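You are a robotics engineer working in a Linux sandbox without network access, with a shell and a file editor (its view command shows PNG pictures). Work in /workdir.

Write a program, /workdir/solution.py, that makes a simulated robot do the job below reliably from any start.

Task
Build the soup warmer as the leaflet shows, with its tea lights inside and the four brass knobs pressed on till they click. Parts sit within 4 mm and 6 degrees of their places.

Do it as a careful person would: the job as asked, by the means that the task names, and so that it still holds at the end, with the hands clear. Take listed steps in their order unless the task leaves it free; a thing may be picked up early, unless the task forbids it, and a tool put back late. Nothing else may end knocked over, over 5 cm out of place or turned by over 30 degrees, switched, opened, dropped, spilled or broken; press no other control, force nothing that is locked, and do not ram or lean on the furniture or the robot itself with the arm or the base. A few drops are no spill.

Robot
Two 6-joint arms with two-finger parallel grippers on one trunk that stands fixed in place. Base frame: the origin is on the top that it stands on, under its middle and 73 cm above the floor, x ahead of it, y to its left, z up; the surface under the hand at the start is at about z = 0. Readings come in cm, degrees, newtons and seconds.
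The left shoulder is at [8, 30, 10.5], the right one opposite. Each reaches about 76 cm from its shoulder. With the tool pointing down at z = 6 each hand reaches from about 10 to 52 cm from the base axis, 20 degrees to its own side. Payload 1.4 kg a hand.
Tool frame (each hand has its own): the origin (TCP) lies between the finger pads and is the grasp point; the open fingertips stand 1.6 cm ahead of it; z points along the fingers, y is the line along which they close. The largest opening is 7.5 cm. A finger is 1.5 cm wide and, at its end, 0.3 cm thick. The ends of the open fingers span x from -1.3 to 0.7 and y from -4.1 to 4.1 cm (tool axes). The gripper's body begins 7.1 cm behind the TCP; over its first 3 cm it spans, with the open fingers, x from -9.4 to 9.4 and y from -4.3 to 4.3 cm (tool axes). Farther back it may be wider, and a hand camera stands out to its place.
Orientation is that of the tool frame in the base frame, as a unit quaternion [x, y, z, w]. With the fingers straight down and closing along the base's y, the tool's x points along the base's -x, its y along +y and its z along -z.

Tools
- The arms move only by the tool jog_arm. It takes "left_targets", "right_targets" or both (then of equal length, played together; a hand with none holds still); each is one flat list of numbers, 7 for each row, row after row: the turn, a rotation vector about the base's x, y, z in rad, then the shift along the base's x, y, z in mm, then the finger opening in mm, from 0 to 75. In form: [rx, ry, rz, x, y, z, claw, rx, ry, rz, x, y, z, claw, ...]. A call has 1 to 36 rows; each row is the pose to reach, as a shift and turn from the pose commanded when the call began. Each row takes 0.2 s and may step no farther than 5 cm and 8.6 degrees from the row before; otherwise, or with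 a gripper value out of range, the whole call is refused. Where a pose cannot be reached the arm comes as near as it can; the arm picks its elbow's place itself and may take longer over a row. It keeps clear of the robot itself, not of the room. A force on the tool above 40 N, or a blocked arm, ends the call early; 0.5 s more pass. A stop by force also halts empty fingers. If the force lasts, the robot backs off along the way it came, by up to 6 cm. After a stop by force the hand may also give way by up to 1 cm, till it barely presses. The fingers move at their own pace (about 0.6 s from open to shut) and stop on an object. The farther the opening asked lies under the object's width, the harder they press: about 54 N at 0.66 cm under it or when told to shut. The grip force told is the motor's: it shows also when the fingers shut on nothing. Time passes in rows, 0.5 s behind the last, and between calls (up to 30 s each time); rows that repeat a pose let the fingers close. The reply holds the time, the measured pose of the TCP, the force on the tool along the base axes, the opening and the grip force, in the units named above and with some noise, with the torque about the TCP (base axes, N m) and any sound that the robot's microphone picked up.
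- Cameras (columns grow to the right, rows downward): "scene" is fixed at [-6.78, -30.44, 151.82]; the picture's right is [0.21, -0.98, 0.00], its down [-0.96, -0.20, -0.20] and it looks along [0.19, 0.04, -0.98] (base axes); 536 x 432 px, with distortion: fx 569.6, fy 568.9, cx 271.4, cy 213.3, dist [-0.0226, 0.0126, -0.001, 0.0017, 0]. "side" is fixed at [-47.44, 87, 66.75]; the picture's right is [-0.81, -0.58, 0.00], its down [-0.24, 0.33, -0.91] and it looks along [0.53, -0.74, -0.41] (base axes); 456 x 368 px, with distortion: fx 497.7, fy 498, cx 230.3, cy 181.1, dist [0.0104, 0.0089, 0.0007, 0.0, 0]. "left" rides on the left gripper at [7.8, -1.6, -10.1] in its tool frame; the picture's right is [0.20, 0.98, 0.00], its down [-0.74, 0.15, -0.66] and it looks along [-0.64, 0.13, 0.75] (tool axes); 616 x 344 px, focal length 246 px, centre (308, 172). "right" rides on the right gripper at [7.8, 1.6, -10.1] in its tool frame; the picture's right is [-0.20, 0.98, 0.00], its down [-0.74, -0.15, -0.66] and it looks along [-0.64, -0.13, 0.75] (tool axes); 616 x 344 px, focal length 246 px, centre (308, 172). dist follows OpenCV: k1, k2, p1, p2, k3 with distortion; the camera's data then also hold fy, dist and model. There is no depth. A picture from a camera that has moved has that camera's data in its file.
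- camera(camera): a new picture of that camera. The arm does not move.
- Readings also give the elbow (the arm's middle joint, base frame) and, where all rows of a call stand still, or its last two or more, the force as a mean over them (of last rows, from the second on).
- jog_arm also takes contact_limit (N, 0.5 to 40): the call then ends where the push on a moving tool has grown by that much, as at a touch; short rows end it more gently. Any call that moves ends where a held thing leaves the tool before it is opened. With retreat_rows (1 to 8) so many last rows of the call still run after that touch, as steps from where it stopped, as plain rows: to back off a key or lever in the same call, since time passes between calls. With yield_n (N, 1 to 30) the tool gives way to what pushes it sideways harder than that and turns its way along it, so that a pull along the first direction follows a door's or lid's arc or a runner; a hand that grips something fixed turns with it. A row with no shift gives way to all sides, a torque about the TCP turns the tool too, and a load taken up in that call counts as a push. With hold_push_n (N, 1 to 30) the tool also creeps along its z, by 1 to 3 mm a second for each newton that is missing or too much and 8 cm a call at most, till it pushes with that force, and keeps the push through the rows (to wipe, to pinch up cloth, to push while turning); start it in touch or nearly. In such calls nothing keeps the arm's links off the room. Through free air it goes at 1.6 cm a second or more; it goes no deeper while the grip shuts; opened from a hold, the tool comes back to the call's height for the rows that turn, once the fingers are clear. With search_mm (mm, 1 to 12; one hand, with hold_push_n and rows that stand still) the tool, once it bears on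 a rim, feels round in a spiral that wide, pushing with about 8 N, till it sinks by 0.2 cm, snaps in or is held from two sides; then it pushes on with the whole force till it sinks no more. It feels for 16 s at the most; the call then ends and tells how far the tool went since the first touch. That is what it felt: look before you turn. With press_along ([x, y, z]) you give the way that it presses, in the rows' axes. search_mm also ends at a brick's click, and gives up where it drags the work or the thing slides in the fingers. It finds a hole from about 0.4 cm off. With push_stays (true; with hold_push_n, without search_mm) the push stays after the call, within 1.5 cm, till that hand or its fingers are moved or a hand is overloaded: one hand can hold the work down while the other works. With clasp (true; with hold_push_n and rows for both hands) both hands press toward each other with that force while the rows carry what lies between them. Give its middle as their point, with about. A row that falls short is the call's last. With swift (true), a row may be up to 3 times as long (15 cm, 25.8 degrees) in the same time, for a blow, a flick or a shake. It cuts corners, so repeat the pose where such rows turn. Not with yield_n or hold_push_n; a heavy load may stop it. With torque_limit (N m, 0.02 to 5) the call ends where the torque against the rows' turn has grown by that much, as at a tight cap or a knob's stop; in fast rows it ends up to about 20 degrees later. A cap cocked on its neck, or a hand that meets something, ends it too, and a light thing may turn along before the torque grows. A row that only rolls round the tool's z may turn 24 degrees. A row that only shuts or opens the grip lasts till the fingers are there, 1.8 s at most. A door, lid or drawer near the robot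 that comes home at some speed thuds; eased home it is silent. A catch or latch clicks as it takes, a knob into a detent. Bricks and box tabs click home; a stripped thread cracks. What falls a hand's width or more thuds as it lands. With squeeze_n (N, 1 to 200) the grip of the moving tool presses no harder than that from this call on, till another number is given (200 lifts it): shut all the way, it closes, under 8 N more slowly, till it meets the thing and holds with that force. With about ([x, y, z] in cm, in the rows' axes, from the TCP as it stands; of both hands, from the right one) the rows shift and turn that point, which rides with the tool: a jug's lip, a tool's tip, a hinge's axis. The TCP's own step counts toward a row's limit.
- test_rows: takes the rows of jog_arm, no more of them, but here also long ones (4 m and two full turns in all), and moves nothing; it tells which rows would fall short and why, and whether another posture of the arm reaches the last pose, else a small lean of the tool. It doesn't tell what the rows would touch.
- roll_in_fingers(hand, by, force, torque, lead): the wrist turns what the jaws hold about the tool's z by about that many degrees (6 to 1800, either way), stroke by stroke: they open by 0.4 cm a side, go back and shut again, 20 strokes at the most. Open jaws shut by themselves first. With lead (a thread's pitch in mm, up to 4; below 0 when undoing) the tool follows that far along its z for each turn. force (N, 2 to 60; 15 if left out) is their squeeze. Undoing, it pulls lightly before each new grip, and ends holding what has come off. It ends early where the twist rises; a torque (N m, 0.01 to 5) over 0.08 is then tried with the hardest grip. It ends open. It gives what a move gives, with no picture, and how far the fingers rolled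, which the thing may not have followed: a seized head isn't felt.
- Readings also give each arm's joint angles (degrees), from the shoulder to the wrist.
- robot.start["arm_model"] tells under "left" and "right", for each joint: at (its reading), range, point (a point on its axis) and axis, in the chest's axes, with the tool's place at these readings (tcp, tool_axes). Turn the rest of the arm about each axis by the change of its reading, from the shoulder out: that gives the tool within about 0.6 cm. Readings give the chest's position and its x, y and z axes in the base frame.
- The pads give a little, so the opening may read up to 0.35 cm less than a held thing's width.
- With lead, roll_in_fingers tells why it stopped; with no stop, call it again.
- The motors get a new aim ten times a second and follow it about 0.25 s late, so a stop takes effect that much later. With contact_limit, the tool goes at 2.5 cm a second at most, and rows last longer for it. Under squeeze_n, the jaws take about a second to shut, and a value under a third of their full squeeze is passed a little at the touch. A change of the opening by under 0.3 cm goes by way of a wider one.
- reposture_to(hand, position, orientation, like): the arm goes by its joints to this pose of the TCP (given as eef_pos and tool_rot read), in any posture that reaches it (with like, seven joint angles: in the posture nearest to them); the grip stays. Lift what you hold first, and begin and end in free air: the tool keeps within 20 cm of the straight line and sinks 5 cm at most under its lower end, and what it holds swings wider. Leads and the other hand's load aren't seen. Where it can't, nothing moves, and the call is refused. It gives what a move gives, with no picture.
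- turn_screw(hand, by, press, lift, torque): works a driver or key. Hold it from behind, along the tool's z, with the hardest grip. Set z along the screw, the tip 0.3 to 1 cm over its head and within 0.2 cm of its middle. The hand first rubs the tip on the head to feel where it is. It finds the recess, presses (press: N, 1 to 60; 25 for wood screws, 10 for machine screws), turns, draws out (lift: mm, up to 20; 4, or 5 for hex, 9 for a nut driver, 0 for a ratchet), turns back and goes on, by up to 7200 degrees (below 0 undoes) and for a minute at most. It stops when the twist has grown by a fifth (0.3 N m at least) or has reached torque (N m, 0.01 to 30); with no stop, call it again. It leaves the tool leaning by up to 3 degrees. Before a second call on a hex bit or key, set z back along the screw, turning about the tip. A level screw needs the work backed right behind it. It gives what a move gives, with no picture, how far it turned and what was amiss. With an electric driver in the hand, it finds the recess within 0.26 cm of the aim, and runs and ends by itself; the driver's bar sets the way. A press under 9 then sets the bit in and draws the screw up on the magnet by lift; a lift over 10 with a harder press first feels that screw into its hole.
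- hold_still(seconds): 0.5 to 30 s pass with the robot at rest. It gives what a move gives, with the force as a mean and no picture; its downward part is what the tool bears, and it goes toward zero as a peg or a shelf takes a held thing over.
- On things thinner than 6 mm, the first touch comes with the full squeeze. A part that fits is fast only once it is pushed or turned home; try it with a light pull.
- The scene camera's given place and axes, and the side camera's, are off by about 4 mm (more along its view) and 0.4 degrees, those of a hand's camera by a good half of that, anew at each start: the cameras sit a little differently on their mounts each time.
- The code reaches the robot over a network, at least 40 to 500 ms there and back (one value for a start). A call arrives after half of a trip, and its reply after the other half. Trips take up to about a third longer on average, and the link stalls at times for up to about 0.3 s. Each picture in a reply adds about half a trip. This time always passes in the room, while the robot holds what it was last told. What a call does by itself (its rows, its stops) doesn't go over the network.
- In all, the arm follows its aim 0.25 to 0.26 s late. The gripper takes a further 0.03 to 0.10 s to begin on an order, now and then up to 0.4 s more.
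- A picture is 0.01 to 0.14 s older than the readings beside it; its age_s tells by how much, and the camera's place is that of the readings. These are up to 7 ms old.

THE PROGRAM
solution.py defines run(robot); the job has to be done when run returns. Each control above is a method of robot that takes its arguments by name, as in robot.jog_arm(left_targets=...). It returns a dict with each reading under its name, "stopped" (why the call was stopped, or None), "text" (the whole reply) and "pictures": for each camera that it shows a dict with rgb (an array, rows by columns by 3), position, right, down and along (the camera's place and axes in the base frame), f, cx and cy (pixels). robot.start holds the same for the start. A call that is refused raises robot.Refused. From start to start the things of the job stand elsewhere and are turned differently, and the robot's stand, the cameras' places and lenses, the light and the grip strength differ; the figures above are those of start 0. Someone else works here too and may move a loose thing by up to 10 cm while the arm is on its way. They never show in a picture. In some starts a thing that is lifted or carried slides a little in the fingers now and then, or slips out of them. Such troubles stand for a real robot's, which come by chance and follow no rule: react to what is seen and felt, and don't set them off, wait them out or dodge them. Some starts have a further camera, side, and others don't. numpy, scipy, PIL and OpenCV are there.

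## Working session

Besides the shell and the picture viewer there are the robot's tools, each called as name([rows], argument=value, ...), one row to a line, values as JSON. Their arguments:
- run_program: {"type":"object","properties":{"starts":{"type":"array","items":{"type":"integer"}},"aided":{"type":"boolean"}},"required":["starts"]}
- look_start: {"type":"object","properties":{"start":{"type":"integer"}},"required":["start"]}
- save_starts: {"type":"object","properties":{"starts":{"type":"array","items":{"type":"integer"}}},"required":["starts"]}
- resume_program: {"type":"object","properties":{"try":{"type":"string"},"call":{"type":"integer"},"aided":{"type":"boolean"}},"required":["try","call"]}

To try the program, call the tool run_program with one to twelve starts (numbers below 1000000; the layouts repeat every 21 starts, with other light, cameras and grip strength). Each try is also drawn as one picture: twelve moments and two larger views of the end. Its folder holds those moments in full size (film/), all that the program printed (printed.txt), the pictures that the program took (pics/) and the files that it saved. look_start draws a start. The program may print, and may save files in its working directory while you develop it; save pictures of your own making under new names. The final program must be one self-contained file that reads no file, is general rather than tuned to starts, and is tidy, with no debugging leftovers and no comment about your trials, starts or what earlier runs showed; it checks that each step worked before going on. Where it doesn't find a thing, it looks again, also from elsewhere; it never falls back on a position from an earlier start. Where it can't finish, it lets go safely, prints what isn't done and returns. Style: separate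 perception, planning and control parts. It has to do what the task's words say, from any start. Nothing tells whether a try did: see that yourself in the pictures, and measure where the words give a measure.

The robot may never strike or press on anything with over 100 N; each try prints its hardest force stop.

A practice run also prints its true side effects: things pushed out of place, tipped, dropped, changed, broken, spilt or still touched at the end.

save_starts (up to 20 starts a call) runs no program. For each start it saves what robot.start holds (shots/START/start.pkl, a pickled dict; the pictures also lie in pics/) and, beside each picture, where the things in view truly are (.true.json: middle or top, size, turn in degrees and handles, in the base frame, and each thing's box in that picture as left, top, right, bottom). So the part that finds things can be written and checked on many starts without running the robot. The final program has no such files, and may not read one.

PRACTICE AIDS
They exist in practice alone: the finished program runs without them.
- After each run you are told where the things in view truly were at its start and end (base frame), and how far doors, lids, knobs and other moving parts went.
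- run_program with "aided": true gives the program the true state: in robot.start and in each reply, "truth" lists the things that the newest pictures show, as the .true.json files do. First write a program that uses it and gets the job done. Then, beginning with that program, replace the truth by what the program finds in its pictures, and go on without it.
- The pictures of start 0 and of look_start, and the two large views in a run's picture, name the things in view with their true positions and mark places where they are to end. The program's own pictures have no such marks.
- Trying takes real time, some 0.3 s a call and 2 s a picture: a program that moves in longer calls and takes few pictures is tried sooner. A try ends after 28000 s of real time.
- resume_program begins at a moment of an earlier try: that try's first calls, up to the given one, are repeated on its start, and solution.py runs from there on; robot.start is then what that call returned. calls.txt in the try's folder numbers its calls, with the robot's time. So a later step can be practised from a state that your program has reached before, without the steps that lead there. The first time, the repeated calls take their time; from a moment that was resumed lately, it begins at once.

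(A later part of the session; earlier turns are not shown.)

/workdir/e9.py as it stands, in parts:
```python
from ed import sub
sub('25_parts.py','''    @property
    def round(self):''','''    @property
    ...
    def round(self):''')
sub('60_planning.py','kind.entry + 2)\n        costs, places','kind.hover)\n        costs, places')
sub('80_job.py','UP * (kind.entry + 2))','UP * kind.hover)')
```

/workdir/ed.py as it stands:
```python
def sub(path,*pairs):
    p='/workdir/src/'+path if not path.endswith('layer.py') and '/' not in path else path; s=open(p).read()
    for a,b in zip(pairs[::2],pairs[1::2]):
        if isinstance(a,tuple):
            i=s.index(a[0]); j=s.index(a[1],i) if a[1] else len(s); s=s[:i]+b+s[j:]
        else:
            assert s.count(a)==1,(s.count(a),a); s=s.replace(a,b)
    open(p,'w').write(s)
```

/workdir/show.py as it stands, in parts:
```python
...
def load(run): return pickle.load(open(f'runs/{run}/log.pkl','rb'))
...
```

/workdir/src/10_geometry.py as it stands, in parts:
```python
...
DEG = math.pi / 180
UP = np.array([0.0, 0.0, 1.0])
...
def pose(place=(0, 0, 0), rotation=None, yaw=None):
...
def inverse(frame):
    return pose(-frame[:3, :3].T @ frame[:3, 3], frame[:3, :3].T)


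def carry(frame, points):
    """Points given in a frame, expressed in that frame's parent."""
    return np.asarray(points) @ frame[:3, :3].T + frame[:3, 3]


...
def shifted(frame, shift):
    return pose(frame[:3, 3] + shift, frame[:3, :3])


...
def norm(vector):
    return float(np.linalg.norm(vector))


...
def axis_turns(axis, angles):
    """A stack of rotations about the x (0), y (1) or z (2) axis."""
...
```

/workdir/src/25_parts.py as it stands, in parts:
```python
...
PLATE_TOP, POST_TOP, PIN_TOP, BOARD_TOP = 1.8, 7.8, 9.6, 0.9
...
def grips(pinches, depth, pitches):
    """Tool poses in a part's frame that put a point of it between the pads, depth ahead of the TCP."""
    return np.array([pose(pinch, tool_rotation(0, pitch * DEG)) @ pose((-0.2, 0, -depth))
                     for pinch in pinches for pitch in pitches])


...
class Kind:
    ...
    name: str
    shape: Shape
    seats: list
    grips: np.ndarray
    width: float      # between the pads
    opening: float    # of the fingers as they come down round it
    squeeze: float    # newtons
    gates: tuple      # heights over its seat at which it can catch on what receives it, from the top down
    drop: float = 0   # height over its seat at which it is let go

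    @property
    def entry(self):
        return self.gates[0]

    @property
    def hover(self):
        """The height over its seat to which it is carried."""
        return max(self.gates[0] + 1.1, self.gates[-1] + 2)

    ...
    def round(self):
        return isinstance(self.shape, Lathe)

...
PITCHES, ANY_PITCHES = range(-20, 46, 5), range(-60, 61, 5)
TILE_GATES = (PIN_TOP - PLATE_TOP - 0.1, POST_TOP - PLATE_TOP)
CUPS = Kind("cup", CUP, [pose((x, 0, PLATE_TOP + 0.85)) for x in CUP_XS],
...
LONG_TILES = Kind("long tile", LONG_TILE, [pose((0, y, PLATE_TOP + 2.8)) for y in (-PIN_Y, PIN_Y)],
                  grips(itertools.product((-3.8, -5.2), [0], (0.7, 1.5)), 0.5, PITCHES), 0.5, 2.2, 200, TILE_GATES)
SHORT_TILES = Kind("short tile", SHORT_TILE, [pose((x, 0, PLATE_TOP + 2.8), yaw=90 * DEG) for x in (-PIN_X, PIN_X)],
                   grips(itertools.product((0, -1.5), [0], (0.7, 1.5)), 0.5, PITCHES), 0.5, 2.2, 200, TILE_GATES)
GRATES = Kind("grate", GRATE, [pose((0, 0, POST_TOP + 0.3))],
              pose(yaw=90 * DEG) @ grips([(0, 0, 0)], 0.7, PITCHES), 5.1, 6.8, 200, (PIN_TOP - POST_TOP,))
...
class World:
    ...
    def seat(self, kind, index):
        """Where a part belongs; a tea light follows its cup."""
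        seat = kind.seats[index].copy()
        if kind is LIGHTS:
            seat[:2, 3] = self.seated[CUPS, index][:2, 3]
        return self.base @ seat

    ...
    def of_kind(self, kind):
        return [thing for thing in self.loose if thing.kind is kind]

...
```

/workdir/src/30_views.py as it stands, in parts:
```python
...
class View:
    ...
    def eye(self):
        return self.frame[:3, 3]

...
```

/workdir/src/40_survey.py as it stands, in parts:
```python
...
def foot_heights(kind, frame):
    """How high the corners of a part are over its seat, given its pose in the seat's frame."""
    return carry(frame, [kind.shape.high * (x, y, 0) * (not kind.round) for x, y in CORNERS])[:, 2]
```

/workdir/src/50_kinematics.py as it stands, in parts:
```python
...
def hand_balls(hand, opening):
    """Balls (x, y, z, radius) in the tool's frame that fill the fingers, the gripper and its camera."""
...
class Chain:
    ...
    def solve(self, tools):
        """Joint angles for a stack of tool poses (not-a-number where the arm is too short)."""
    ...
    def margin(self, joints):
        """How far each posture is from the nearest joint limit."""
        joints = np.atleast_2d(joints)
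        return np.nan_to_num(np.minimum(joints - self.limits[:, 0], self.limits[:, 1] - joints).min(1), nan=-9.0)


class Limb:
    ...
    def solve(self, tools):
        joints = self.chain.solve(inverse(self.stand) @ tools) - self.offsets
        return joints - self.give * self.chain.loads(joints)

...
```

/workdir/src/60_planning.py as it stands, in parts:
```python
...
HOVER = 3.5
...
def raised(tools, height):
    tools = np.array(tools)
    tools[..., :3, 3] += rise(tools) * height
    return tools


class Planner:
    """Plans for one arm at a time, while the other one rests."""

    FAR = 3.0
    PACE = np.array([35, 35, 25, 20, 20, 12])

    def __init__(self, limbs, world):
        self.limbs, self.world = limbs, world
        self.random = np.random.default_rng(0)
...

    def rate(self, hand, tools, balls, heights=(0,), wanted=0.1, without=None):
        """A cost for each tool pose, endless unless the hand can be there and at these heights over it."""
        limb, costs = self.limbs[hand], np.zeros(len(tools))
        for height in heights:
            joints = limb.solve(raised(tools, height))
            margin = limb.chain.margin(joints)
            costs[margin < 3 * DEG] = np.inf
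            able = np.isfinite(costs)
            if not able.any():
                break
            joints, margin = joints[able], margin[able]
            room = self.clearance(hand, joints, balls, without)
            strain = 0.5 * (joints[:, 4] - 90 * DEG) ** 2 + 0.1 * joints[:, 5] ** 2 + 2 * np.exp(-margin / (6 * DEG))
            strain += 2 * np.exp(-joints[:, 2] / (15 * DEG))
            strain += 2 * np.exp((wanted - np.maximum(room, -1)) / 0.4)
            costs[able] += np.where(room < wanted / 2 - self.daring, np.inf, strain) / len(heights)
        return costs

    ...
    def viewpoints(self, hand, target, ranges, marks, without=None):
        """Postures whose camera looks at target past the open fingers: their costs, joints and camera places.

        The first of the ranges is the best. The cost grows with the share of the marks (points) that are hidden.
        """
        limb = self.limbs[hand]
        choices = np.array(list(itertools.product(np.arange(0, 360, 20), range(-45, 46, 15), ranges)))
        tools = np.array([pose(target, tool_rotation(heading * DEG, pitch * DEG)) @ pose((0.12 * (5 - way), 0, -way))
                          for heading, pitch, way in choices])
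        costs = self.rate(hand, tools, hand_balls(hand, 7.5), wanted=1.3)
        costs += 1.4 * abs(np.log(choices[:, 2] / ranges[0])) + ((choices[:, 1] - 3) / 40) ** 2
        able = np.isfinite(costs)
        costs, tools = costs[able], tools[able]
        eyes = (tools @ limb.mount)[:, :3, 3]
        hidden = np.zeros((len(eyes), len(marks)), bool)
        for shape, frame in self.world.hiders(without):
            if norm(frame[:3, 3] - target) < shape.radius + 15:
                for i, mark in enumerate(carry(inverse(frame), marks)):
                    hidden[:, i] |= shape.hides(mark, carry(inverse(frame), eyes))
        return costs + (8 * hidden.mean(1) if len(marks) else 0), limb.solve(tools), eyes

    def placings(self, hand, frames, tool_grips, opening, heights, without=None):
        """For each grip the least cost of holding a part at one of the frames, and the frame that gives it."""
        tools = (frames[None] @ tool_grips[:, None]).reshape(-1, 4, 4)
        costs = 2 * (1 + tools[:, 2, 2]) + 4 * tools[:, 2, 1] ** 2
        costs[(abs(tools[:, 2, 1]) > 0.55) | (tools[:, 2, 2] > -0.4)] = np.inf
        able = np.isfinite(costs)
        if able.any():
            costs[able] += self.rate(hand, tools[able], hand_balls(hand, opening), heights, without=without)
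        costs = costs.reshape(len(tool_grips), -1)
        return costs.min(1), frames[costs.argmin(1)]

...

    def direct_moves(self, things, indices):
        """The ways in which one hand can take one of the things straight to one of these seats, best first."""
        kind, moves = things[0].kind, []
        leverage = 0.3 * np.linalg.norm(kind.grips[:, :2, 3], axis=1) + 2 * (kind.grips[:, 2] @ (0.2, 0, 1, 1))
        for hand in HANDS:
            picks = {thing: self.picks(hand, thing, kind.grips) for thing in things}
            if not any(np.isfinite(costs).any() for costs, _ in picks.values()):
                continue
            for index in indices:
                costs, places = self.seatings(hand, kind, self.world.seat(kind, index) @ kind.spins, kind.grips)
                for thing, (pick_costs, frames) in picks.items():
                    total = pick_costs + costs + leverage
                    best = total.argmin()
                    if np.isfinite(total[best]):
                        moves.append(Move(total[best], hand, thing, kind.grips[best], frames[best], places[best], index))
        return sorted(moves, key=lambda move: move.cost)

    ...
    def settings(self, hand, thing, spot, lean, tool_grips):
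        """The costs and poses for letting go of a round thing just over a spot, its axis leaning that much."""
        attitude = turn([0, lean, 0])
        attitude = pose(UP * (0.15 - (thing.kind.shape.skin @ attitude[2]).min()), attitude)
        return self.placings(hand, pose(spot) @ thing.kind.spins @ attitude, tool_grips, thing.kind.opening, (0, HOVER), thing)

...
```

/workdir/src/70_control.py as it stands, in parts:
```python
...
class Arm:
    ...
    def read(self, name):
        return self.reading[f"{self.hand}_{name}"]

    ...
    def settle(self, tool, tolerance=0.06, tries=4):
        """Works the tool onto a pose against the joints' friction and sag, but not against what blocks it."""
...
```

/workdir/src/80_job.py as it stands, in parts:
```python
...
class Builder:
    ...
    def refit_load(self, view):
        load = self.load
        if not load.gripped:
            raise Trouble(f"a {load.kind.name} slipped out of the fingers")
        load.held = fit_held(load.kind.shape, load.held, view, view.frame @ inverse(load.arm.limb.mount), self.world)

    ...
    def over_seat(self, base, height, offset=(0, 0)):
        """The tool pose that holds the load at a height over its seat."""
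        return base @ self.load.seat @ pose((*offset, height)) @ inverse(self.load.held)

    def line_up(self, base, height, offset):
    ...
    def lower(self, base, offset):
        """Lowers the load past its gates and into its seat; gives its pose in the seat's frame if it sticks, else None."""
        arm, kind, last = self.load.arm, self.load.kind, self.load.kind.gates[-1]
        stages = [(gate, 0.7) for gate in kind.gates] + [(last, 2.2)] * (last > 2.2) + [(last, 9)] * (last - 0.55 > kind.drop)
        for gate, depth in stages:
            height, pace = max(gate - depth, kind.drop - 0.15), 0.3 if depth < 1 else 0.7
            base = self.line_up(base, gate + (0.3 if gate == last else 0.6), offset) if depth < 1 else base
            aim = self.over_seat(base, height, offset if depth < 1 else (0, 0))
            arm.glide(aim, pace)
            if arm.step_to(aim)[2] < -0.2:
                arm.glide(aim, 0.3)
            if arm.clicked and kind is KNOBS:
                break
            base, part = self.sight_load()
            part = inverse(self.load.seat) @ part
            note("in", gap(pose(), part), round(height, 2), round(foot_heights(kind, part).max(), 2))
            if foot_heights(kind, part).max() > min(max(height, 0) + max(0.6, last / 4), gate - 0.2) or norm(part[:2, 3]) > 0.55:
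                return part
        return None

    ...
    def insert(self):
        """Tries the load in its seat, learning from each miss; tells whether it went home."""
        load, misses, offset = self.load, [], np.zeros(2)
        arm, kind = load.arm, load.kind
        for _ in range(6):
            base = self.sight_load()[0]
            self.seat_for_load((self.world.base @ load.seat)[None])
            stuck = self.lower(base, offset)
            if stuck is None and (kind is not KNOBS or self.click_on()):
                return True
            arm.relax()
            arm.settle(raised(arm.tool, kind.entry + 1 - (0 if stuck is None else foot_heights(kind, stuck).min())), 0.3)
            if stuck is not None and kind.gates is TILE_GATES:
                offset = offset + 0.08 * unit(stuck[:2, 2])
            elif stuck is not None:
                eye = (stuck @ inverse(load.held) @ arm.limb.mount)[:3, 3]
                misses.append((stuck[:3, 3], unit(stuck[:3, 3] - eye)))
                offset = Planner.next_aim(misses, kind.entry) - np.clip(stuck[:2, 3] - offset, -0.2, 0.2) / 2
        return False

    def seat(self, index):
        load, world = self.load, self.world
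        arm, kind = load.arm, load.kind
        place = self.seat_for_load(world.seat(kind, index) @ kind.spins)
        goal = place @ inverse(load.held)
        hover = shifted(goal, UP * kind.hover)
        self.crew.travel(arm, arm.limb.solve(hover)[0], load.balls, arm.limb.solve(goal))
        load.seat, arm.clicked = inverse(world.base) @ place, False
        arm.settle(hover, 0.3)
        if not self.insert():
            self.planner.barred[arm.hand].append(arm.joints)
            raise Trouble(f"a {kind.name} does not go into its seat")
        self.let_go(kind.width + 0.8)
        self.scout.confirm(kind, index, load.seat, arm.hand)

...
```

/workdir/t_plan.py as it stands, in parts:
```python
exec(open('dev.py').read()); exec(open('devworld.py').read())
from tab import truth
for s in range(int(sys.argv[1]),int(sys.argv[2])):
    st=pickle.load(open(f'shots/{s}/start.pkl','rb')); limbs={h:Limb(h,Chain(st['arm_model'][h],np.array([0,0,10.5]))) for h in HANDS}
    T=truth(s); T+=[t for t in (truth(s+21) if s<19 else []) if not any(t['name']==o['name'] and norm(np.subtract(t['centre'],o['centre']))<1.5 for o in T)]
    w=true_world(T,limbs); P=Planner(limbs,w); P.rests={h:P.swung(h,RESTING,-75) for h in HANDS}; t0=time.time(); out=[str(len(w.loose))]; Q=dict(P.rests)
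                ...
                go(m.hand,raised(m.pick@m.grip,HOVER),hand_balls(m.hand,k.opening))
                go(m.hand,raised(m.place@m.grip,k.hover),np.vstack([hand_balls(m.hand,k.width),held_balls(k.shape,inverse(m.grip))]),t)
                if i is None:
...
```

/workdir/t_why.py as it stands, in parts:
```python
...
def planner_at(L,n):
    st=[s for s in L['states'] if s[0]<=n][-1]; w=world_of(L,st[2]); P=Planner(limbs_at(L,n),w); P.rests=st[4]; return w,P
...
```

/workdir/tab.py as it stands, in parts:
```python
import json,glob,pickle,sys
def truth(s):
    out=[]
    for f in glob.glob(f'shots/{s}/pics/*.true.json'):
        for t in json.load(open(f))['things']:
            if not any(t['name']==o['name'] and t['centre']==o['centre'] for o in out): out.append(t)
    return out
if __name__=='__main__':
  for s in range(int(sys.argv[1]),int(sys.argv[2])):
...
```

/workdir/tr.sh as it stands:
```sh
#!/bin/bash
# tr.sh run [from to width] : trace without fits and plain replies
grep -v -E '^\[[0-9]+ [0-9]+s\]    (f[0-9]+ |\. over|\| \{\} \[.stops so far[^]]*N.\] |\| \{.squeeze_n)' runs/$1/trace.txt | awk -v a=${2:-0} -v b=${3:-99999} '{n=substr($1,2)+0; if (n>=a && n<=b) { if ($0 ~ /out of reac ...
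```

```bash
cd /workdir && cat > e10.py <<'EOF'
from ed import sub
sub('25_parts.py','''    drop: float = 0   # height over its seat at which it is let go
''','''    drop: float = 0   # height over its seat at which it is let go
    lean: float = 0   # by how much its face may lean for each cm that it is over its seat
''',
'''(0.7, 1.5)), 0.5, PITCHES), 0.5, 2.2, 200, TILE_GATES)
SHORT''','''(0.7, 1.5)), 0.5, PITCHES), **TILE_TRAITS)
SHORT''',
'''(0.7, 1.5)), 0.5, PITCHES), 0.5, 2.2, 200, TILE_GATES)
GRATES''','''(0.7, 1.5)), 0.5, PITCHES), **TILE_TRAITS)
GRATES''',
'''TILE_GATES = (PIN_TOP - PLATE_TOP - 0.1, POST_TOP - PLATE_TOP)''',
'''TILE_TRAITS = dict(width=0.5, opening=2.2, squeeze=200, gates=(PIN_TOP - PLATE_TOP - 0.1, POST_TOP - PLATE_TOP), lean=0.8 * DEG)''')
sub('60_planning.py',
'''class Planner:''','''def poised(limb, kind, seats, tool_grips, height):
    """Tool poses that hold a part at a height over seats; it leans toward the arm if the wrist is short of bend."""
    feet, up = np.reshape(seats, (-1, 4, 4)) @ pose(UP * (height + kind.shape.low[2])), pose(-UP * kind.shape.low[2])
    leans = np.tile(np.eye(4), (len(feet), 1, 1))
    if kind.lean and height > 0:
        shortfall = np.nan_to_num(limb.solve(feet @ up @ tool_grips)[:, 3]) - limb.chain.limits[3, 1] + 6 * DEG
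        sides = np.sign(((feet[:, :3, 3] - limb.chain.foot) * feet[:, :3, 1]).sum(1))
        leans[:, :3, :3] = axis_turns(0, sides * np.clip(shortfall, 0, kind.lean * height))
    return feet @ leans @ up @ tool_grips


class Planner:''',
('''    def rate(self, hand, tools''','''            margin = limb.chain.margin(joints)
'''),'''    def rate(self, hand, stages, balls, wanted=0.1, without=None):
        """A cost for each of some ways, given as a stack of tool poses for each stage; endless if one cannot be gone."""
        limb, costs = self.limbs[hand], np.zeros(len(stages[0]))
        for tools in stages:
            joints = limb.solve(tools)
''',
'costs[margin < 3 * DEG] = np.inf','costs[margin < (3 - 3 * self.daring) * DEG] = np.inf',
'/ len(heights)','/ len(stages)',
'self.rate(hand, tools, hand_balls(hand, 7.5), wanted=1.3)','self.rate(hand, [tools], hand_balls(hand, 7.5), wanted=1.3)',
('''    def placings(''','''    def direct_moves('''),'''    def placings(self, hand, frames, tool_grips, opening, stages, without=None):
        """For each grip the least cost of holding a part at one of the frames, and the frame that gives it.

        Stages makes the tool poses on the way there from stacks of frames and grips.
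        """
        pairs = np.tile(frames, (len(tool_grips), 1, 1)), np.repeat(tool_grips, len(frames), 0)
        tools = pairs[0] @ pairs[1]
        costs = 2 * (1 + tools[:, 2, 2]) + 4 * tools[:, 2, 1] ** 2
        costs[(abs(tools[:, 2, 1]) > 0.55) | (tools[:, 2, 2] > -0.4)] = np.inf
        able = np.isfinite(costs)
        if able.any():
            costs[able] += self.rate(hand, stages(pairs[0][able], pairs[1][able]), hand_balls(hand, opening), without=without)
        costs = costs.reshape(len(tool_grips), -1)
        return costs.min(1), frames[costs.argmin(1)]

    def picks(self, hand, thing, tool_grips):
        return self.placings(hand, thing.frame @ thing.kind.spins, tool_grips, thing.kind.opening, lifted, thing)

    def seatings(self, hand, kind, seats, tool_grips):
        def stages(*pairs):
            heights = kind.drop, (kind.drop + kind.entry) / 2, kind.hover
            return [poised(self.limbs[hand], kind, *pairs, height) for height in heights]

        costs, places = self.placings(hand, seats, tool_grips, kind.width + 0.8, stages)
        return costs + 25 * (1 + tool_grips[:, 2, 2]) ** 2, places

''',
'thing.kind.opening, (0, HOVER), thing)','thing.kind.opening, lifted, thing)',
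'''def poised(''','''def lifted(frames, tool_grips):
    """Tool poses along the way by which a part is lifted from frames."""
    return [raised(frames @ tool_grips, height) for height in (0, HOVER / 2, HOVER + 0.5)]


def poised(''',
'''                    total = pick_costs + costs + leverage
''','''                    total = pick_costs + costs + leverage
                    total += 1.5 / max(np.isfinite(total).sum(), 1)
''')
sub('80_job.py',
'''        return base @ self.load.seat @ pose((*offset, height)) @ inverse(self.load.held)
''','''        load = self.load
        return poised(load.arm.limb, load.kind, base @ load.seat @ pose((*offset, 0)), inverse(load.held), height)[0]
''',
'''            if foot_heights(kind, part).max() > min(max(height, 0) + max(0.6, last / 4), gate - 0.2) or norm(part[:2, 3]) > 0.55:
''','''            highest = min(max(height, 0) + max(0.6, last / 4), gate - 0.2)
            if foot_heights(kind, part).max() > highest or norm(carry(part, UP * kind.shape.low[2])[:2]) > 0.55:
''',
'''            arm.settle(raised(arm.tool, kind.entry + 1 - (0 if stuck is None else foot_heights(kind, stuck).min())), 0.3)
            if stuck is not None and kind.gates is TILE_GATES:''','''            arm.settle(self.over_seat(base, kind.entry + 1, offset if stuck is None else stuck[:2, 3]), 0.3)
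            if stuck is not None and kind.lean:''',
'''        goal = place @ inverse(load.held)
        hover = shifted(goal, UP * kind.hover)
''','''        goal, hover = (poised(arm.limb, kind, place, inverse(load.held), height)[0] for height in (0, kind.hover))
''')
EOF
python3 e10.py; grep -n "TILE_GATES" src/*; sed -i 's/raised(m.place@m.grip,k.hover)/(raised(m.place@m.grip,HOVER) if i is None else poised(limbs[m.hand],k,m.place,m.grip,k.hover)[0])/' t_plan.py; ./mk.sh; cat > t_why2.py <<'EOF'
exec(open('t_why.py').read().split("if sys.argv")[0])
L=load('021_start14'); w,P=planner_at(L,324); t=w.of_kind(LONG_TILES)[0]; k=LONG_TILES
h='left'; c,_=P.picks(h,t,k.grips); s,pl=P.seatings(h,k,w.seat(k,0)@k.spins,k.grips)
print(h,'pick\n',c.reshape(4,-1).round(1),'\nseat\n',s.reshape(4,-1).round(1))
l=P.limbs[h]
for hh in (0,3,6,8.8):
    T=poised(l,k,pl,k.grips,hh); F=(T@np.linalg.inv(k.grips))[9]; print(hh,(l.chain.margin(l.solve(T)).reshape(4,-1)[0]/DEG).round(0),F[:3,2].round(3))
EOF
OMP_NUM_THREADS=1 python3 t_why2.py
```

```text
left pick
 [[inf inf inf inf inf inf inf inf inf 0.6 0.6 0.7 0.9 1.1]
 [inf inf inf inf inf inf inf inf inf 0.6 0.5 0.6 0.8 1. ]
 [inf inf inf inf inf inf inf inf 0.7 0.5 0.5 0.9 inf inf]
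 [inf inf inf inf inf inf inf inf 0.9 0.5 0.5 0.8 inf inf]] 
seat
 [[0.7 0.6 0.5 0.5 0.5 0.5 0.6 0.6 0.8 1.  1.4 2.  2.8 4.1]
 [0.7 0.6 0.5 0.5 0.5 0.5 0.5 0.6 0.8 1.  1.4 2.  2.8 4.1]
 [0.7 0.6 0.5 0.5 0.5 0.5 0.6 0.7 0.8 1.1 1.5 2.1 3.1 4.5]
 [0.7 0.6 0.5 0.5 0.5 0.5 0.6 0.7 0.8 1.1 1.5 2.1 3.1 inf]]
0 [29. 28. 22. 22. 23. 23. 24. 24. 23. 23. 22. 20. 16. 13.] [0. 0. 1.]
3 [23. 22. 15. 16. 17. 17. 17. 17. 17. 16. 15. 14. 12. 10.] [0. 0. 1.]
6 [16. 15.  9.  9. 10. 10. 10. 10. 10.  9.  8.  7.  6.  7.] [0. 0. 1.]
8.8 [10.  9.  8.  7.  7.  7.  7.  7.  7.  7.  8.  8.  8.  6.] [-0.06  0.    1.  ]
```

```bash
cd /workdir && sed 's/^    T=truth(s); /    [l.adopt(Limb.PRIOR+np.eye(23)[3]*OFF*DEG) for l in limbs.values()]; T=truth(s); /; s/^from tab import truth/from tab import truth; OFF=float(sys.argv[3])/' t_plan.py > t_plan2.py; export OMP_NUM_THREADS=1; (python3 t_plan2.py 0 10 -5 > /tmp/p1.txt &  python3 t_plan2.py 10 21 -5 > /tmp/p2.txt; wait); cat /tmp/p1.txt /tmp/p2.txt | cut -c1-260
```

```text
0 15 | r5 r5 r20/2.6 | r10/2.3 r-0/2.5 l5>5(15,-6,T0)/2.5 r5 | r5/2.4 r10/2.7 | r15 r15 | r25 | r10 r15 r-30/4.2 r5>5(18,-6,T90)/5.0 l45>-35(12,-9,T10)/4.3 r10 38s
1 15 | l5 l5 l-15>-15(12,9,T0)/3.0 l5 | l5 l5 l10 | l20/3.0 l30/4.0 | l15 l30 | l10 | r-8 l-15/2.4 r35/3.0 r40>-40(24,-9,T100)/7.4 r-30>50(21,9,T10)/4.1 l15 41s
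2 15 | l5 l10 l10 | l5 r5 l5/2.3 | r5/2.6 r15/2.7 | r15 r30/2.6 | l15 | l10 r10 l15 r-11 36s
3 15 | l5 l10 l-0 | l5 l5 l15/2.5 | l20/2.6 l25/3.2 | l15 l25 | l10 | l10 r25 r10>10(21,9,T0) l10 r50>50(21,9,T0)/3.8 l15 36s
4 15 | r5 l10 l-0>-0(15,6,T0)/2.3 r10 | l10/2.4 r17/2.5 l-2/2.6 | r5/2.3 r10/2.4 | r15 r10 | l30 | r10 r-11 r12/2.7 r-40>50(15,-6,T90)/7.4 l45>-35(15,3,T10)/4.7 l20 47s
5 15 | r5 r-0 r20/2.7 | r5 r-0 l5>5(15,-6,T0)/2.5 r5 | r10 r10 | r10 r10 | r25 | r10 r10 r15 r-20/3.1 42s
6 15 | l10 l10 l15/2.3 | r24/2.4 l10/2.5 l15/2.6 | r10 r10/2.4 | r15 r10 | l15 | r10 r10 r15 r-10>-10(15,6,T0) r10 43s
7 15 | r5 r-0 l5>5(12,-3,T0) r-0 | r5 l10/2.4 l-12>10(18,6,T0)/2.7 r5 | r-0 r5/2.3 | r10 r15 | r35/2.4 | r10 r10 r-5>-5(18,6,T0)/2.7 r10 ! r42>-40(18,6,T10)/8.3 r15 57s
8 15 | r5 r10 l10 | l10/2.3 l15/2.6 l20/2.9 | r5/2.4 r10/2.4 | r10 r15 | l20 | r-2 r-10/2.4 r-40>50(15,-3,T90)/8.0 l45>-35(15,-3,T10)/5.4 l10 r-27>50(15,-3,T10)/4.4 l15 62s
9 15 | l5 r5 l10 | l5 l25/2.6 l-20>-15(15,-6,T0)/4.5 r5 | r5/2.6 r10/2.7 | r15 r25 | l15 | l10 r5/2.4 r-15/2.7 r-40>50(15,-3,T90)/7.6 l50/5.4 46s
10 15 | l5 l-0 l-0 | l5 l20/2.9 l-5/2.9 | r25/2.9 l20/2.9 | l15 r25 | l10 | l10 l10 l10 l15 31s
11 15 | l-4 r-0 l10 | l5/2.3 l10/2.4 l20>-10(12,9,T0)/2.9 r10 | r5/2.4 r10/2.4 | r10 r15 | l20 | r10 l10 r10 ! r-35>-35(12,-9,T0)/4.4 l15 42s
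12 15 | l5 l15 l-5/2.7 | l5 l5 l5 | l20/2.9 r25/3.1 | l15 r25 | l10 | l10 l10 l10 l20 34s
13 15 | r5 r5 r15 | r-0/2.4 r15/2.5 l-14>15(18,-9,T0)/2.8 r5 | r5/2.4 r10/2.5 | r15 r15 | r25 | r10 r10 r25 r7/2.6 26s
14 15 | l5 l5 l6/3.0 | l5 l5 l-0/2.4 | l20/3.0 l25/3.7 | l15 l25 | l10 | l10 l10 r35/3.4 r15>-0(12,9,T90)/5.7 l-35>45(18,9,T10)/4.2 l15 37s
15 15 | l5 l5 l15 | l5 l5 l5/2.4 | r10/2.4 r20/2.8 | r15 l25 | l10 | r10 r15 l34 r24>-10(15,3,T0) l10 41s
16 15 | l5 l5 l-0 | l5 l5 l10/3.1 | l20/2.6 r20/2.7 | l15 r20 | l10 | l10 l10 l10 l15 35s
17 15 | r5 r10 l10 | r10 l15/2.5 l-5>-5(18,-6,T0)/2.9 r5 | r10 r10/2.5 | r10 r20 | l25 | r10 r10 r25 r45>-35(18,-6,T100)/11.0 r38>-45(24,-30,T10)/6.8 r20 44s
18 15 | l5 l5 l-20>-20(12,-9,T0)/3.4 l10 | l5 l5 l5 | l20/2.5 r15/2.8 | l15 r20 | l10 | l10 l15 l10 r25 32s
19 15 | r5 l5 l10 | l10 l10/2.3 l10/2.5 | r10/2.6 r15/2.7 | r15 l35/6.7 | l15 | r10 r15 r25 r30/2.9 39s
20 15 | r5 r5 l10>10(12,-9,T0)/2.3 r-0 | r10/2.4 r10/2.5 l-0>-0(15,6,T0)/2.5 r5 | r10 r15/2.4 | r10 r15 | r25 | r10 r10 r10 r-15>-0(15,-3,T90)/6.2 r50>-30(15,-3,T10)/4.8 r10 47s
```

run_program(starts=[14,19], aided=true)

```text
start 14: the program ran to its end; ended at 1165 s after 790 calls; force stops 0; side effects: none; picture: runs/022_start14/film.png
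truly, at the start (base frame, cm): warmer base middle [36.1, 22.7, 4.8], turned -92.0 degrees; candle cup middle [27.3, 64.8, 1.7], turned -84.0 degrees; tea light middle [21.5, 63.0, 1.8], turned -90.0 degrees; candle cup middle [28.2, 50.5, 1.8], turned -90.0 degrees; tea light middle [7.1, 48.7, 0.9], turned -43.0 degrees; candle cup middle [24.0, 41.2, 1.8], turned -7.0 degrees; tea light middle [17.0, 24.0, 0.9], turned -82.0 degrees; long flower tile middle [42.9, -9.4, 3.7], turned -92.0 degrees; long flower tile middle [37.5, -9.2, 3.7], turned -92.0 degrees; short flower tile middle [31.9, -2.3, 3.7], turned -92.0 degrees; short flower tile middle [31.5, -15.9, 3.7], turned -92.0 degrees; warmer grate middle [39.0, 50.5, 2.4], turned -90.0 degrees; brass corner knob middle [35.4, 4.2, 1.8], turned 75.0 degrees; brass corner knob middle [22.3, 12.8, 0.9], turned -130.0 degrees; brass corner knob middle [29.6, -24.9, 1.1], turned 1.0 degrees; brass corner knob middle [22.2, -31.1, 0.9], turned -123.0 degrees
truly, at the end (base frame, cm): warmer base middle [36.1, 22.7, 4.8], turned -92.0 degrees; candle cup middle [36.1, 22.7, 2.7], turned -165.0 degrees; tea light middle [35.8, 16.8, 3.1], turned -178.0 degrees; candle cup middle [36.3, 28.6, 2.7], turned -92.0 degrees; tea light middle [36.1, 22.6, 3.1], turned -149.0 degrees; candle cup middle [35.9, 16.9, 2.7], turned -68.0 degrees; tea light middle [36.2, 28.6, 3.1], turned -68.0 degrees; long flower tile middle [41.6, 22.6, 4.6], turned -92.0 degrees; long flower tile middle [30.6, 23.0, 4.6], turned -92.0 degrees; short flower tile middle [35.7, 12.7, 4.6], turned -2.0 degrees; short flower tile middle [36.3, 32.7, 4.6], turned -2.0 degrees; warmer grate middle [36.1, 22.8, 8.1], turned -91.0 degrees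; brass corner knob middle [30.3, 12.9, 9.4], turned 89.0 degrees; brass corner knob middle [30.9, 32.9, 9.4], turned -57.0 degrees; brass corner knob middle [41.3, 12.6, 9.4], turned 135.0 degrees; brass corner knob middle [41.9, 32.6, 9.4], turned 41.0 degrees
seated 15 calls 790 time 1165.2 cpu 219 | 303 no tea light was found

start 19: the program ran to its end; ended at 1394 s after 1100 calls; force stops 1, the hardest at 40 N; side effects: none; picture: runs/022_start19/film.png
truly, at the start (base frame, cm): warmer base middle [35.7, 1.3, 4.8], turned 74.0 degrees; candle cup middle [34.0, 49.7, 0.9], turned 39.0 degrees; tea light middle [13.1, 46.3, 0.9], turned -155.0 degrees; candle cup middle [17.9, -2.8, 0.9], turned -106.0 degrees; tea light middle [11.6, 13.6, 0.9], turned -163.0 degrees; candle cup middle [20.4, 5.7, 0.9], turned 50.0 degrees; tea light middle [21.5, 17.9, 1.8], turned -93.0 degrees; long flower tile middle [43.0, -29.9, 3.7], turned -92.0 degrees; long flower tile middle [37.6, -29.8, 3.7], turned -92.0 degrees; short flower tile middle [32.0, -22.8, 3.7], turned -92.0 degrees; short flower tile middle [31.6, -36.4, 3.7], turned -92.0 degrees; warmer grate middle [39.0, 30.5, 2.4], turned -90.0 degrees; brass corner knob middle [22.8, -32.4, 1.8], turned -56.0 degrees; brass corner knob middle [15.8, -8.9, 0.9], turned -44.0 degrees; brass corner knob middle [5.9, -45.4, 0.9], turned -89.0 degrees; brass corner knob middle [27.3, -36.0, 1.8], turned -128.0 degrees
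truly, at the end (base frame, cm): warmer base middle [35.7, 1.3, 4.8], turned 74.0 degrees; candle cup middle [37.4, 7.1, 2.7], turned -52.0 degrees; tea light middle [33.9, -4.4, 3.1], turned 69.0 degrees; candle cup middle [34.0, -4.4, 2.7], turned -122.0 degrees; tea light middle [35.5, 1.4, 3.1], turned -150.0 degrees; candle cup middle [35.6, 1.4, 2.7], turned 19.0 degrees; tea light middle [37.3, 7.2, 3.1], turned -94.0 degrees; long flower tile middle [30.3, 2.8, 4.6], turned -106.0 degrees; long flower tile middle [40.9, -0.3, 4.6], turned -106.0 degrees; short flower tile middle [38.5, 10.8, 4.6], turned -16.0 degrees; short flower tile middle [32.8, -8.2, 4.6], turned -16.0 degrees; warmer grate middle [35.7, 1.2, 8.1], turned -106.0 degrees; brass corner knob middle [33.2, 12.4, 9.4], turned 0.0 degrees; brass corner knob middle [27.6, -6.8, 9.4], turned 120.0 degrees; brass corner knob middle [15.5, 2.3, 0.9], turned 8.0 degrees; pepper shaker middle [10.0, 75.0, 4.4], turned -110.0 degrees
RuntimeError: call cap
seated 13 calls 1100 time 1393.6 cpu 248 | 483 a short tile lies where it cannot be gripped | 679 a knob does not go into its seat | 854 a knob does not go into its seat | 973 a knob slipped out of the fingers | 1083 a knob does not go into its seat
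```

```bash
cd /workdir; ./tr.sh 022_start19 465 700 150; grep "cal " runs/022_start19/trace.txt
```

```text
[467] examine short tile[31.8 -22.2 3.7]T0l left
[474] -> truth [32.0, -22.8, 3.7] y-92.0 T0 short tile[31.9 -22.4 3.7]T0l+0.04
[474] examine short tile[31.9 -22.4 3.7]T0l right
[483] -> truth [32.0, -22.8, 3.7] y-92.0 T0 short tile[31.5 -22.1 3.7]T0r-0.08
[483] TROUBLE a short tile lies where it cannot be gripped
[483] recover
[484] examine short tile[31.5 -22.1 3.7]T0r left
[493] -> truth [32.0, -22.8, 3.7] y-92.0 T0 short tile[31.7 -22.3 3.7]T0l-0.12
[493] pick left short tile[31.7 -22.3 3.7]T0l c9.0 ->1 [37.8 11.7 4.6]T0 pitch40
[508] seat 1
[521] . in [0.8 1.4 69.6 -0.1 -0.3 0.1] 7.0 6.99
[531] . in [0.5 -0.4 53. 0. -0.5 0.1] 5.3 5.35
[533] . in [0.3 -0.2 37.1 0.1 -0.1 0.1] 3.8 3.71
[536] . in [-0.6 -0.3 -0.8 -0. 8. 0.3] -0.15 0.62
[538] confirm short tile 1 left
[543] -> truth [38.5, 10.8, 4.6] y-16.0 T0 SEATED
[543] examine grate[38.4 31.4 2.4]T0 left
[549] -> truth [39.0, 30.5, 2.4] y-90.0 T0 grate[38.4 31.2 2.4]T0l-0.04
[549] pick left grate[38.4 31.2 2.4]T0l c0.1 ->0 [35.2 2. 8.1]T0 pitch15
[561] seat 0
[575] . in [0.6 -0.3 12.5 -0.1 0.2 0. ] 1.1 1.29
[577] . in [0.8 0.8 0. -0.3 0. -0.2] -0.15 0.04
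[579] confirm grate 0 left
[580] -> truth [35.7, 1.2, 8.1] y-106.0 T0 SEATED
[580] examine knob[15. -7.4 0.8]T0 right
[589] -> truth [15.8, -8.9, 0.9] y-44.0 T0 knob[15.3 -8.2 0.8]T0r+0.12 knob[5.4 -44. 0.8]T0 knob[22.2 -31.1 1.7]T0 knob[26.7 -35. 1.7]T0
[589] pick right knob[15.3 -8.2 0.8]T0r c1.2 ->1 [27.3 -6. 9.4]T0 pitch10
[599] seat 1
[613] . in [1.3 0.9 11.8 0.1 -1.4 -0. ] 0.4 1.18
[628] . in [-1.2 -0.5 11.8 0.2 -1. 0.1] 0.4 1.18
[640] . in [-0.9 1.7 11.8 0.2 -1.1 0.1] 0.4 1.18
[652] . in [1.6 -1.6 11.7 0.2 -1.3 -0.2] 0.4 1.17
[666] . in [1.2 2.1 11.9 0. -1.5 0.3] 0.4 1.19
[677] . in [0.6 -1.6 11.8 0.2 -1.6 -0.3] 0.4 1.18
[679] TROUBLE a knob does not go into its seat
[679] -> truth [27.9, -6.5, 11.1] y-60.0 T1 NOT
[679] recover
[680] set_down
[688] examine knob[15. 3. 1.]T0r right
[694] -> truth [15.5, 2.4, 0.9] y-29.0 T0 knob[15. 3.2 0.8]T0r+0.17 knob[5.4 -44. 0.8]T0 knob[22.2 -31.1 1.7]T0 knob[26.7 -35. 1.7]T0
[694] examine knob[15. 3.2 0.8]T0r left
[59 127s]    cal left 6 rms 0.44 [-0.61 -0.32 -0.1  -2.74 -0.86  4.62] [ 0.13  0.04 -0.17] [-1.73  0.89  0.05]
[59 127s]    cal right 6 rms 0.47 [ 0.02 -0.51  0.44 -0.58  0.54 -2.13] [ 0.03 -0.12  0.08] [-0.41  0.82 -0.07]
```

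```bash
cd /workdir && ./tr.sh 022_start19 700 1100 130 | grep -v examine; awk '{n=substr($1,2)+0; if (n>=589 && n<=628) print}' runs/022_start19/trace.txt | grep -E " f[0-9]+ " | sed -E 's/ +/ /g' | cut -c1-120 | head -40; cat show.py | head -30
```

```text
[704] -> truth [15.5, 2.4, 0.9] y-29.0 T0 knob[15. 3.1 0.8]T0l+0.22 knob[5.4 -44. 0.8]T0 knob[22.2 -31.1 1.7]T0 knob[26.7 -35. 1.7
[704] pick left knob[15. 3.1 0.8]T0l c1.2 ->3 [32.7 13.4 9.3]T0 pitch10
[716] seat 3
[731] . in [0.6 1. 11.7 0.1 -1.5 0.2] 0.4 1.17
[745] . in [-0.8 -0.8 5.8 0.1 -0. -0.2] 0.4 0.58
[747] | {} ['heard: snap'] [-2.8, 1.6, 1.4] 2.06 58.4
[749] confirm knob 3 left
[750] -> truth [33.2, 12.4, 9.4] y0.0 T0 SEATED
[758] -> truth [27.3, -36.0, 1.8] y-128.0 T0 knob[26.8 -35.3 1.7]T0r+0.26 knob[5.4 -44. 0.8]T0 knob[22.8 -30.2 1.7]T0
[758] pick right knob[26.8 -35.3 1.7]T0r c1.3 ->0 [37.7 -9.1 9.4]T0 pitch10
[767] seat 0
[787] . in [2.4 1.2 11.5 0.3 -1.3 0.2] 0.4 1.15
[802] . in [-1.4 -0.1 11.6 0.2 -0.8 -0.2] 0.4 1.16
[814] . in [2.5 1. 11.4 0.3 -1.9 0.2] 0.4 1.14
[832] . in [-0.2 -0.5 11.7 -0. -1.3 -0.2] 0.4 1.17
[841] . in [0.3 3. 11.5 -0. -0.8 0.2] 0.4 1.15
[852] . in [-0.3 2. 11.6 0.1 -1.3 0. ] 0.4 1.16
[854] TROUBLE a knob does not go into its seat
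[854] -> truth [38.5, -9.6, 11.4] y-83.0 T0 NOT
[854] recover
[855] set_down
[855] TROUBLE the right arm cannot get to a place
[855] recover
[856] set_down
[872] -> truth [15.4, 2.3, 0.9] y8.0 T0 knob[14.9 3. 0.8]T0r+0.19 knob[5.4 -44. 0.8]T0 knob[22.8 -30.2 1.7]T0
[880] -> truth [22.8, -32.4, 1.8] y-56.0 T0 knob[14.9 3. 0.8]T0r+0.19 knob[22.2 -31.7 1.8]T2r+0.23 knob[5.4 -44. 0.8]T0
[887] -> truth [5.9, -45.4, 0.9] y-89.0 T0 knob[14.9 3. 0.8]T0r+0.19 knob[22.2 -31.7 1.8]T2r+0.23 knob[5.3 -44.6 0.8]T0r+0.34
[887] pick right knob[5.3 -44.6 0.8]T0r c1.3 ->1 [27.4 -6.2 9.4]T0 pitch5
[898] seat 1
[899] ? (row 16: joint 6 at its end (1 is at the shoulder); short by 2.5 cm an
[914] . in [1.2 -0.3 6.2 -0.7 -0.8 0.1] 0.4 0.62
[917] . in [1.3 -0.4 6.2 -0.6 0.1 0.1] -0.15 0.62
[935] . in [3.6 1.5 7.9 -0.5 -1.4 0.1] 0.4 0.79
[938] . in [2.9 1.2 10.9 -0.5 -1.1 0.2] -0.15 1.09
[956] . in [-0.6 -0.2 3.8 0.1 0.2 -0.1] 0.4 0.38
[958] . in [-0.5 -0.2 -0.3 0.1 0.1 -0.1] -0.15 -0.03
[959] | {'hold_push_n': 20, 'press_along': [0, 0, -1]} ['heard: snap'] [0.9, 0.4, 18.5] 2.05 59.0
[960] | {'hold_push_n': 2, 'press_along': [0, 0, -1]} [] [-2.3, -2.5, 7.5] 2.05 59.5
[961] | {} ['stopped in row 1 (right hand): the force on the tool passed its limit at 40 N (the readings are from after the stop);
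[962] confirm knob 1 right
[963] -> truth [27.6, -6.8, 9.4] y120.0 T0 SEATED
[963] pick right knob[22.2 -31.7 1.8]T2r c1.5 ->0 [37.7 -9. 9.4]T0 pitch11
[973] TROUBLE a knob slipped out of the fingers
[973] recover
[975] miss
[975] pick right knob[14.9 3. 0.8]T0r c1.5 ->0 [37.7 -9. 9.4]T0 pitch15
[986] seat 0
[1007] . in [-2.7 1.6 11.3 -0.6 -1.1 -0.6] 0.4 1.13
[1022] . in [2.7 0.1 9.7 -0.2 -0.9 0.3] 0.4 0.97
[1038] . in [1.1 -0.5 10.1 -0.3 -0.8 -0.1] 0.4 1.01
[1056] . in [1.9 0.6 11.3 -0.4 -0.8 0.5] 0.4 1.13
[1068] . in [2.6 0.4 11.4 -0.4 -0.7 0.6] 0.4 1.14
[1081] . in [4. -2.2 11.8 -0.3 -0.6 0.6] 0.4 1.18
[1083] TROUBLE a knob does not go into its seat
[1083] -> truth [39.0, -9.3, 10.9] y23.0 T0 NOT
[1083] recover
[1084] set_down
[1100] -> truth [15.5, 2.3, 0.9] y8.0 T0 knob[15. 3. 1.]T0r+0.00
[1100] Traceback (most recent call last):
[589 794s] f421 BOARD sup 0.93 n42 d1.9 at [32.38 31.47 0.02] T0 moved [ 0.3 3. 0.2 -0. 0. 0. ]
[589 794s] f422 BOARD sup 0.95 n66 d1.7 at [ 31.48 -28.97 -0.05] T0 moved [-0.6 0.3 -0.5 0. 0. -0. ]
[589 794s] f423 KNOB sup 0.90 n198 d1.6 at [15.27 -8.17 0.94] T0 moved [ 2.7 -7.7 1.2 0. 0. 0. ]
[592 807s] f424 KNOB sup 0.95 n100 d0.8 at [15.31 -8.22 0.96] T0 moved [ 0.4 -0.5 0.1 0.1 0. 0. ]
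[599 814s] f425 KNOB sup 1.00 n44 d0.8 at [15.31 -8.4 4.44] T1 moved [-0.2 -0.5 -0.9 0.1 -0.1 0. ]
[599 814s] f426 KNOB sup 1.00 n44 d1.0 at [15.32 -8.39 4.42] T0 moved [-0.1 -0.4 -1.1 0.2 -0.1 0. ]
[603 818s] f427 KNOB sup 0.90 n44 d0.9 at [27.41 -6.1 12.74] T1 moved [-0.3 -0.2 0.5 0.3 -0.2 -0. ]
[603 818s] f428 KNOB sup 0.90 n43 d1.1 at [27.35 -6.14 12.82] T2 moved [-0.9 -0.6 1.3 0.6 -0.5 -0. ]
[603 818s] f429 BASE sup 0.73 n223 d0.7 at [35.35 2.14 -0.05] T0 moved [ 0.2 0.4 -0.5 0.2 0. -0.6]
[606 820s] f430 KNOB sup 0.68 n45 d0.9 at [27.25 -5.85 10.78] T0 moved [-0. -0.2 -0. -0.3 0.2 0. ]
[606 820s] f431 KNOB sup 0.67 n44 d1.3 at [27.25 -5.85 10.78] T0 moved [-0. -0.2 -0.1 -0.4 0.3 0. ]
[606 820s] f432 BASE sup 0.72 n216 d0.6 at [35.18 2.24 -0.01] T0 moved [-1.7 1. -0.1 0.1 0.1 0.1]
[609 822s] f433 KNOB sup 0.67 n45 d0.9 at [27.11 -5.75 10.68] T0 moved [ 0. -0. -0. -0.1 0.1 -0. ]
[609 822s] f434 KNOB sup 0.66 n45 d1.3 at [27.13 -5.73 10.64] T0 moved [ 0.3 0.2 -0.5 -0.3 0.3 0. ]
[609 822s] f435 BASE sup 0.73 n212 d0.5 at [35.2 2.22 0.05] T0 moved [ 0.3 -0.3 0.5 0.1 0.1 -0.1]
[613 826s] f436 KNOB sup 0.66 n45 d0.9 at [27.13 -5.66 10.5 ] T1 moved [ 0.1 0. -0. -0. -0. -0. ]
[613 826s] f437 KNOB sup 0.66 n45 d1.4 at [27.14 -5.65 10.48] T1 moved [ 0.2 0.1 -0.2 -0.1 0. 0. ]
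[613 826s] f438 BASE sup 0.72 n211 d0.6 at [35.17 2.25 -0.05] T0 moved [-0.4 0.3 -0.5 0. 0.1 0.1]
[616 828s] f439 KNOB sup 0.68 n44 d0.9 at [27.35 -5.62 10.95] T1 moved [-0.1 -0. 0.1 -0. 0.1 -0. ]
[616 828s] f440 KNOB sup 0.71 n45 d1.2 at [27.35 -5.61 10.95] T1 moved [-0.1 0. 0.1 -0.1 0.1 -0. ]
[616 828s] f441 BASE sup 0.68 n220 d0.6 at [35.3 2.11 0.02] T0 moved [ 1.3 -1.3 0.2 0.1 0.1 -0.3]
[621 832s] f442 KNOB sup 0.68 n45 d0.9 at [27.12 -5.91 11.01] T0 moved [-0. -0. 0.1 0. -0.1 -0. ]
[621 832s] f443 KNOB sup 0.64 n44 d1.4 at [27.15 -5.9 10.97] T0 moved [ 0.2 0.1 -0.3 -0.1 0.1 0. ]
[621 832s] f444 BASE sup 0.73 n214 d0.5 at [35.24 2.22 -0. ] T0 moved [-0.6 1.1 -0. 0.1 0.1 0.1]
[628 839s] f445 KNOB sup 0.68 n45 d0.9 at [27.05 -5.89 10.5 ] T1 moved [-0. -0. -0. -0. 0. -0.]
[628 839s] f446 KNOB sup 0.68 n45 d1.3 at [27.06 -5.88 10.49] T1 moved [ 0. 0. -0.1 -0.1 0.1 -0. ]
[628 839s] f447 BASE sup 0.75 n208 d0.5 at [35.17 2.3 -0.03] T0 moved [-0.7 0.8 -0.3 0.1 0.1 0.2]
# show.py run fitnumbers... [r=radius] [c=cols] [s=scale]
exec(open('/workdir/dev.py').read())
def load(run): return pickle.load(open(f'runs/{run}/log.pkl','rb'))
def view_of(run,L,v):
    (n,c),frame,cov=v; off=L.get('offset',0); fs=sorted(glob.glob(f'runs/{run}/pics/*_{c}.png'),key=lambda f:int(f.split('/')[-1].split('_')[0]))
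    fs=[f for f in fs if int(f.split('/')[-1].split('_')[0])>0]; ks=[i+1 for i,x in enumerate(L['calls']) if x[0]=='camera' and x[1]['camera']==c]
    p=dict(L['calls'][n-1][2]['picture']); p['rgb']=cv2.imread(fs[len(fs)-len(ks)+ks.index(n)])[:,:,::-1].copy(); V=View(p); V.frame=frame; V.covered=cv2.imdecode(cov,0); return V
def parts(run,L,i):
    f=L['fits'][i]; return f,globals()[f['shape']],[view_of(run,L,v) for v in f['views']],[(globals()[a],b) for a,b in f['hiders']]
if __name__=='__main__' and sys.argv[0].endswith('show.py'):
    o=dict(a.split('=') for a in sys.argv[1:] if '=' in a); ims=[]; r=int(o.get('r',60)); sc=float(o.get('s',2.5))
    for a in [a for a in sys.argv[1:] if '=' not in a]:
        if 'start' in a: run=a; L=load(run); continue
        f,S,V,H=parts(run,L,int(a)); F=f['F'][0]
        for v in V: ims.append(label(draw(v,[(S,F)] if 'raw' not in o else [],around(v,F[:3,3],r) if r else None,sc,float(o.get('g',.8)),H),f"{a} {f['shape']} {f['F'][1]:.2f}"))
    sheet(ims,int(o.get('c',4)))
```

```bash
cd /workdir && python3 show.py 022_start19 425 433 435 r=0 s=1.3 c=2 && cp v/a.png v/b.png && python3 show.py 022_start19 425 427 430 433 436 442 r=45 s=4.5 c=3
```

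```text
(no output)
```

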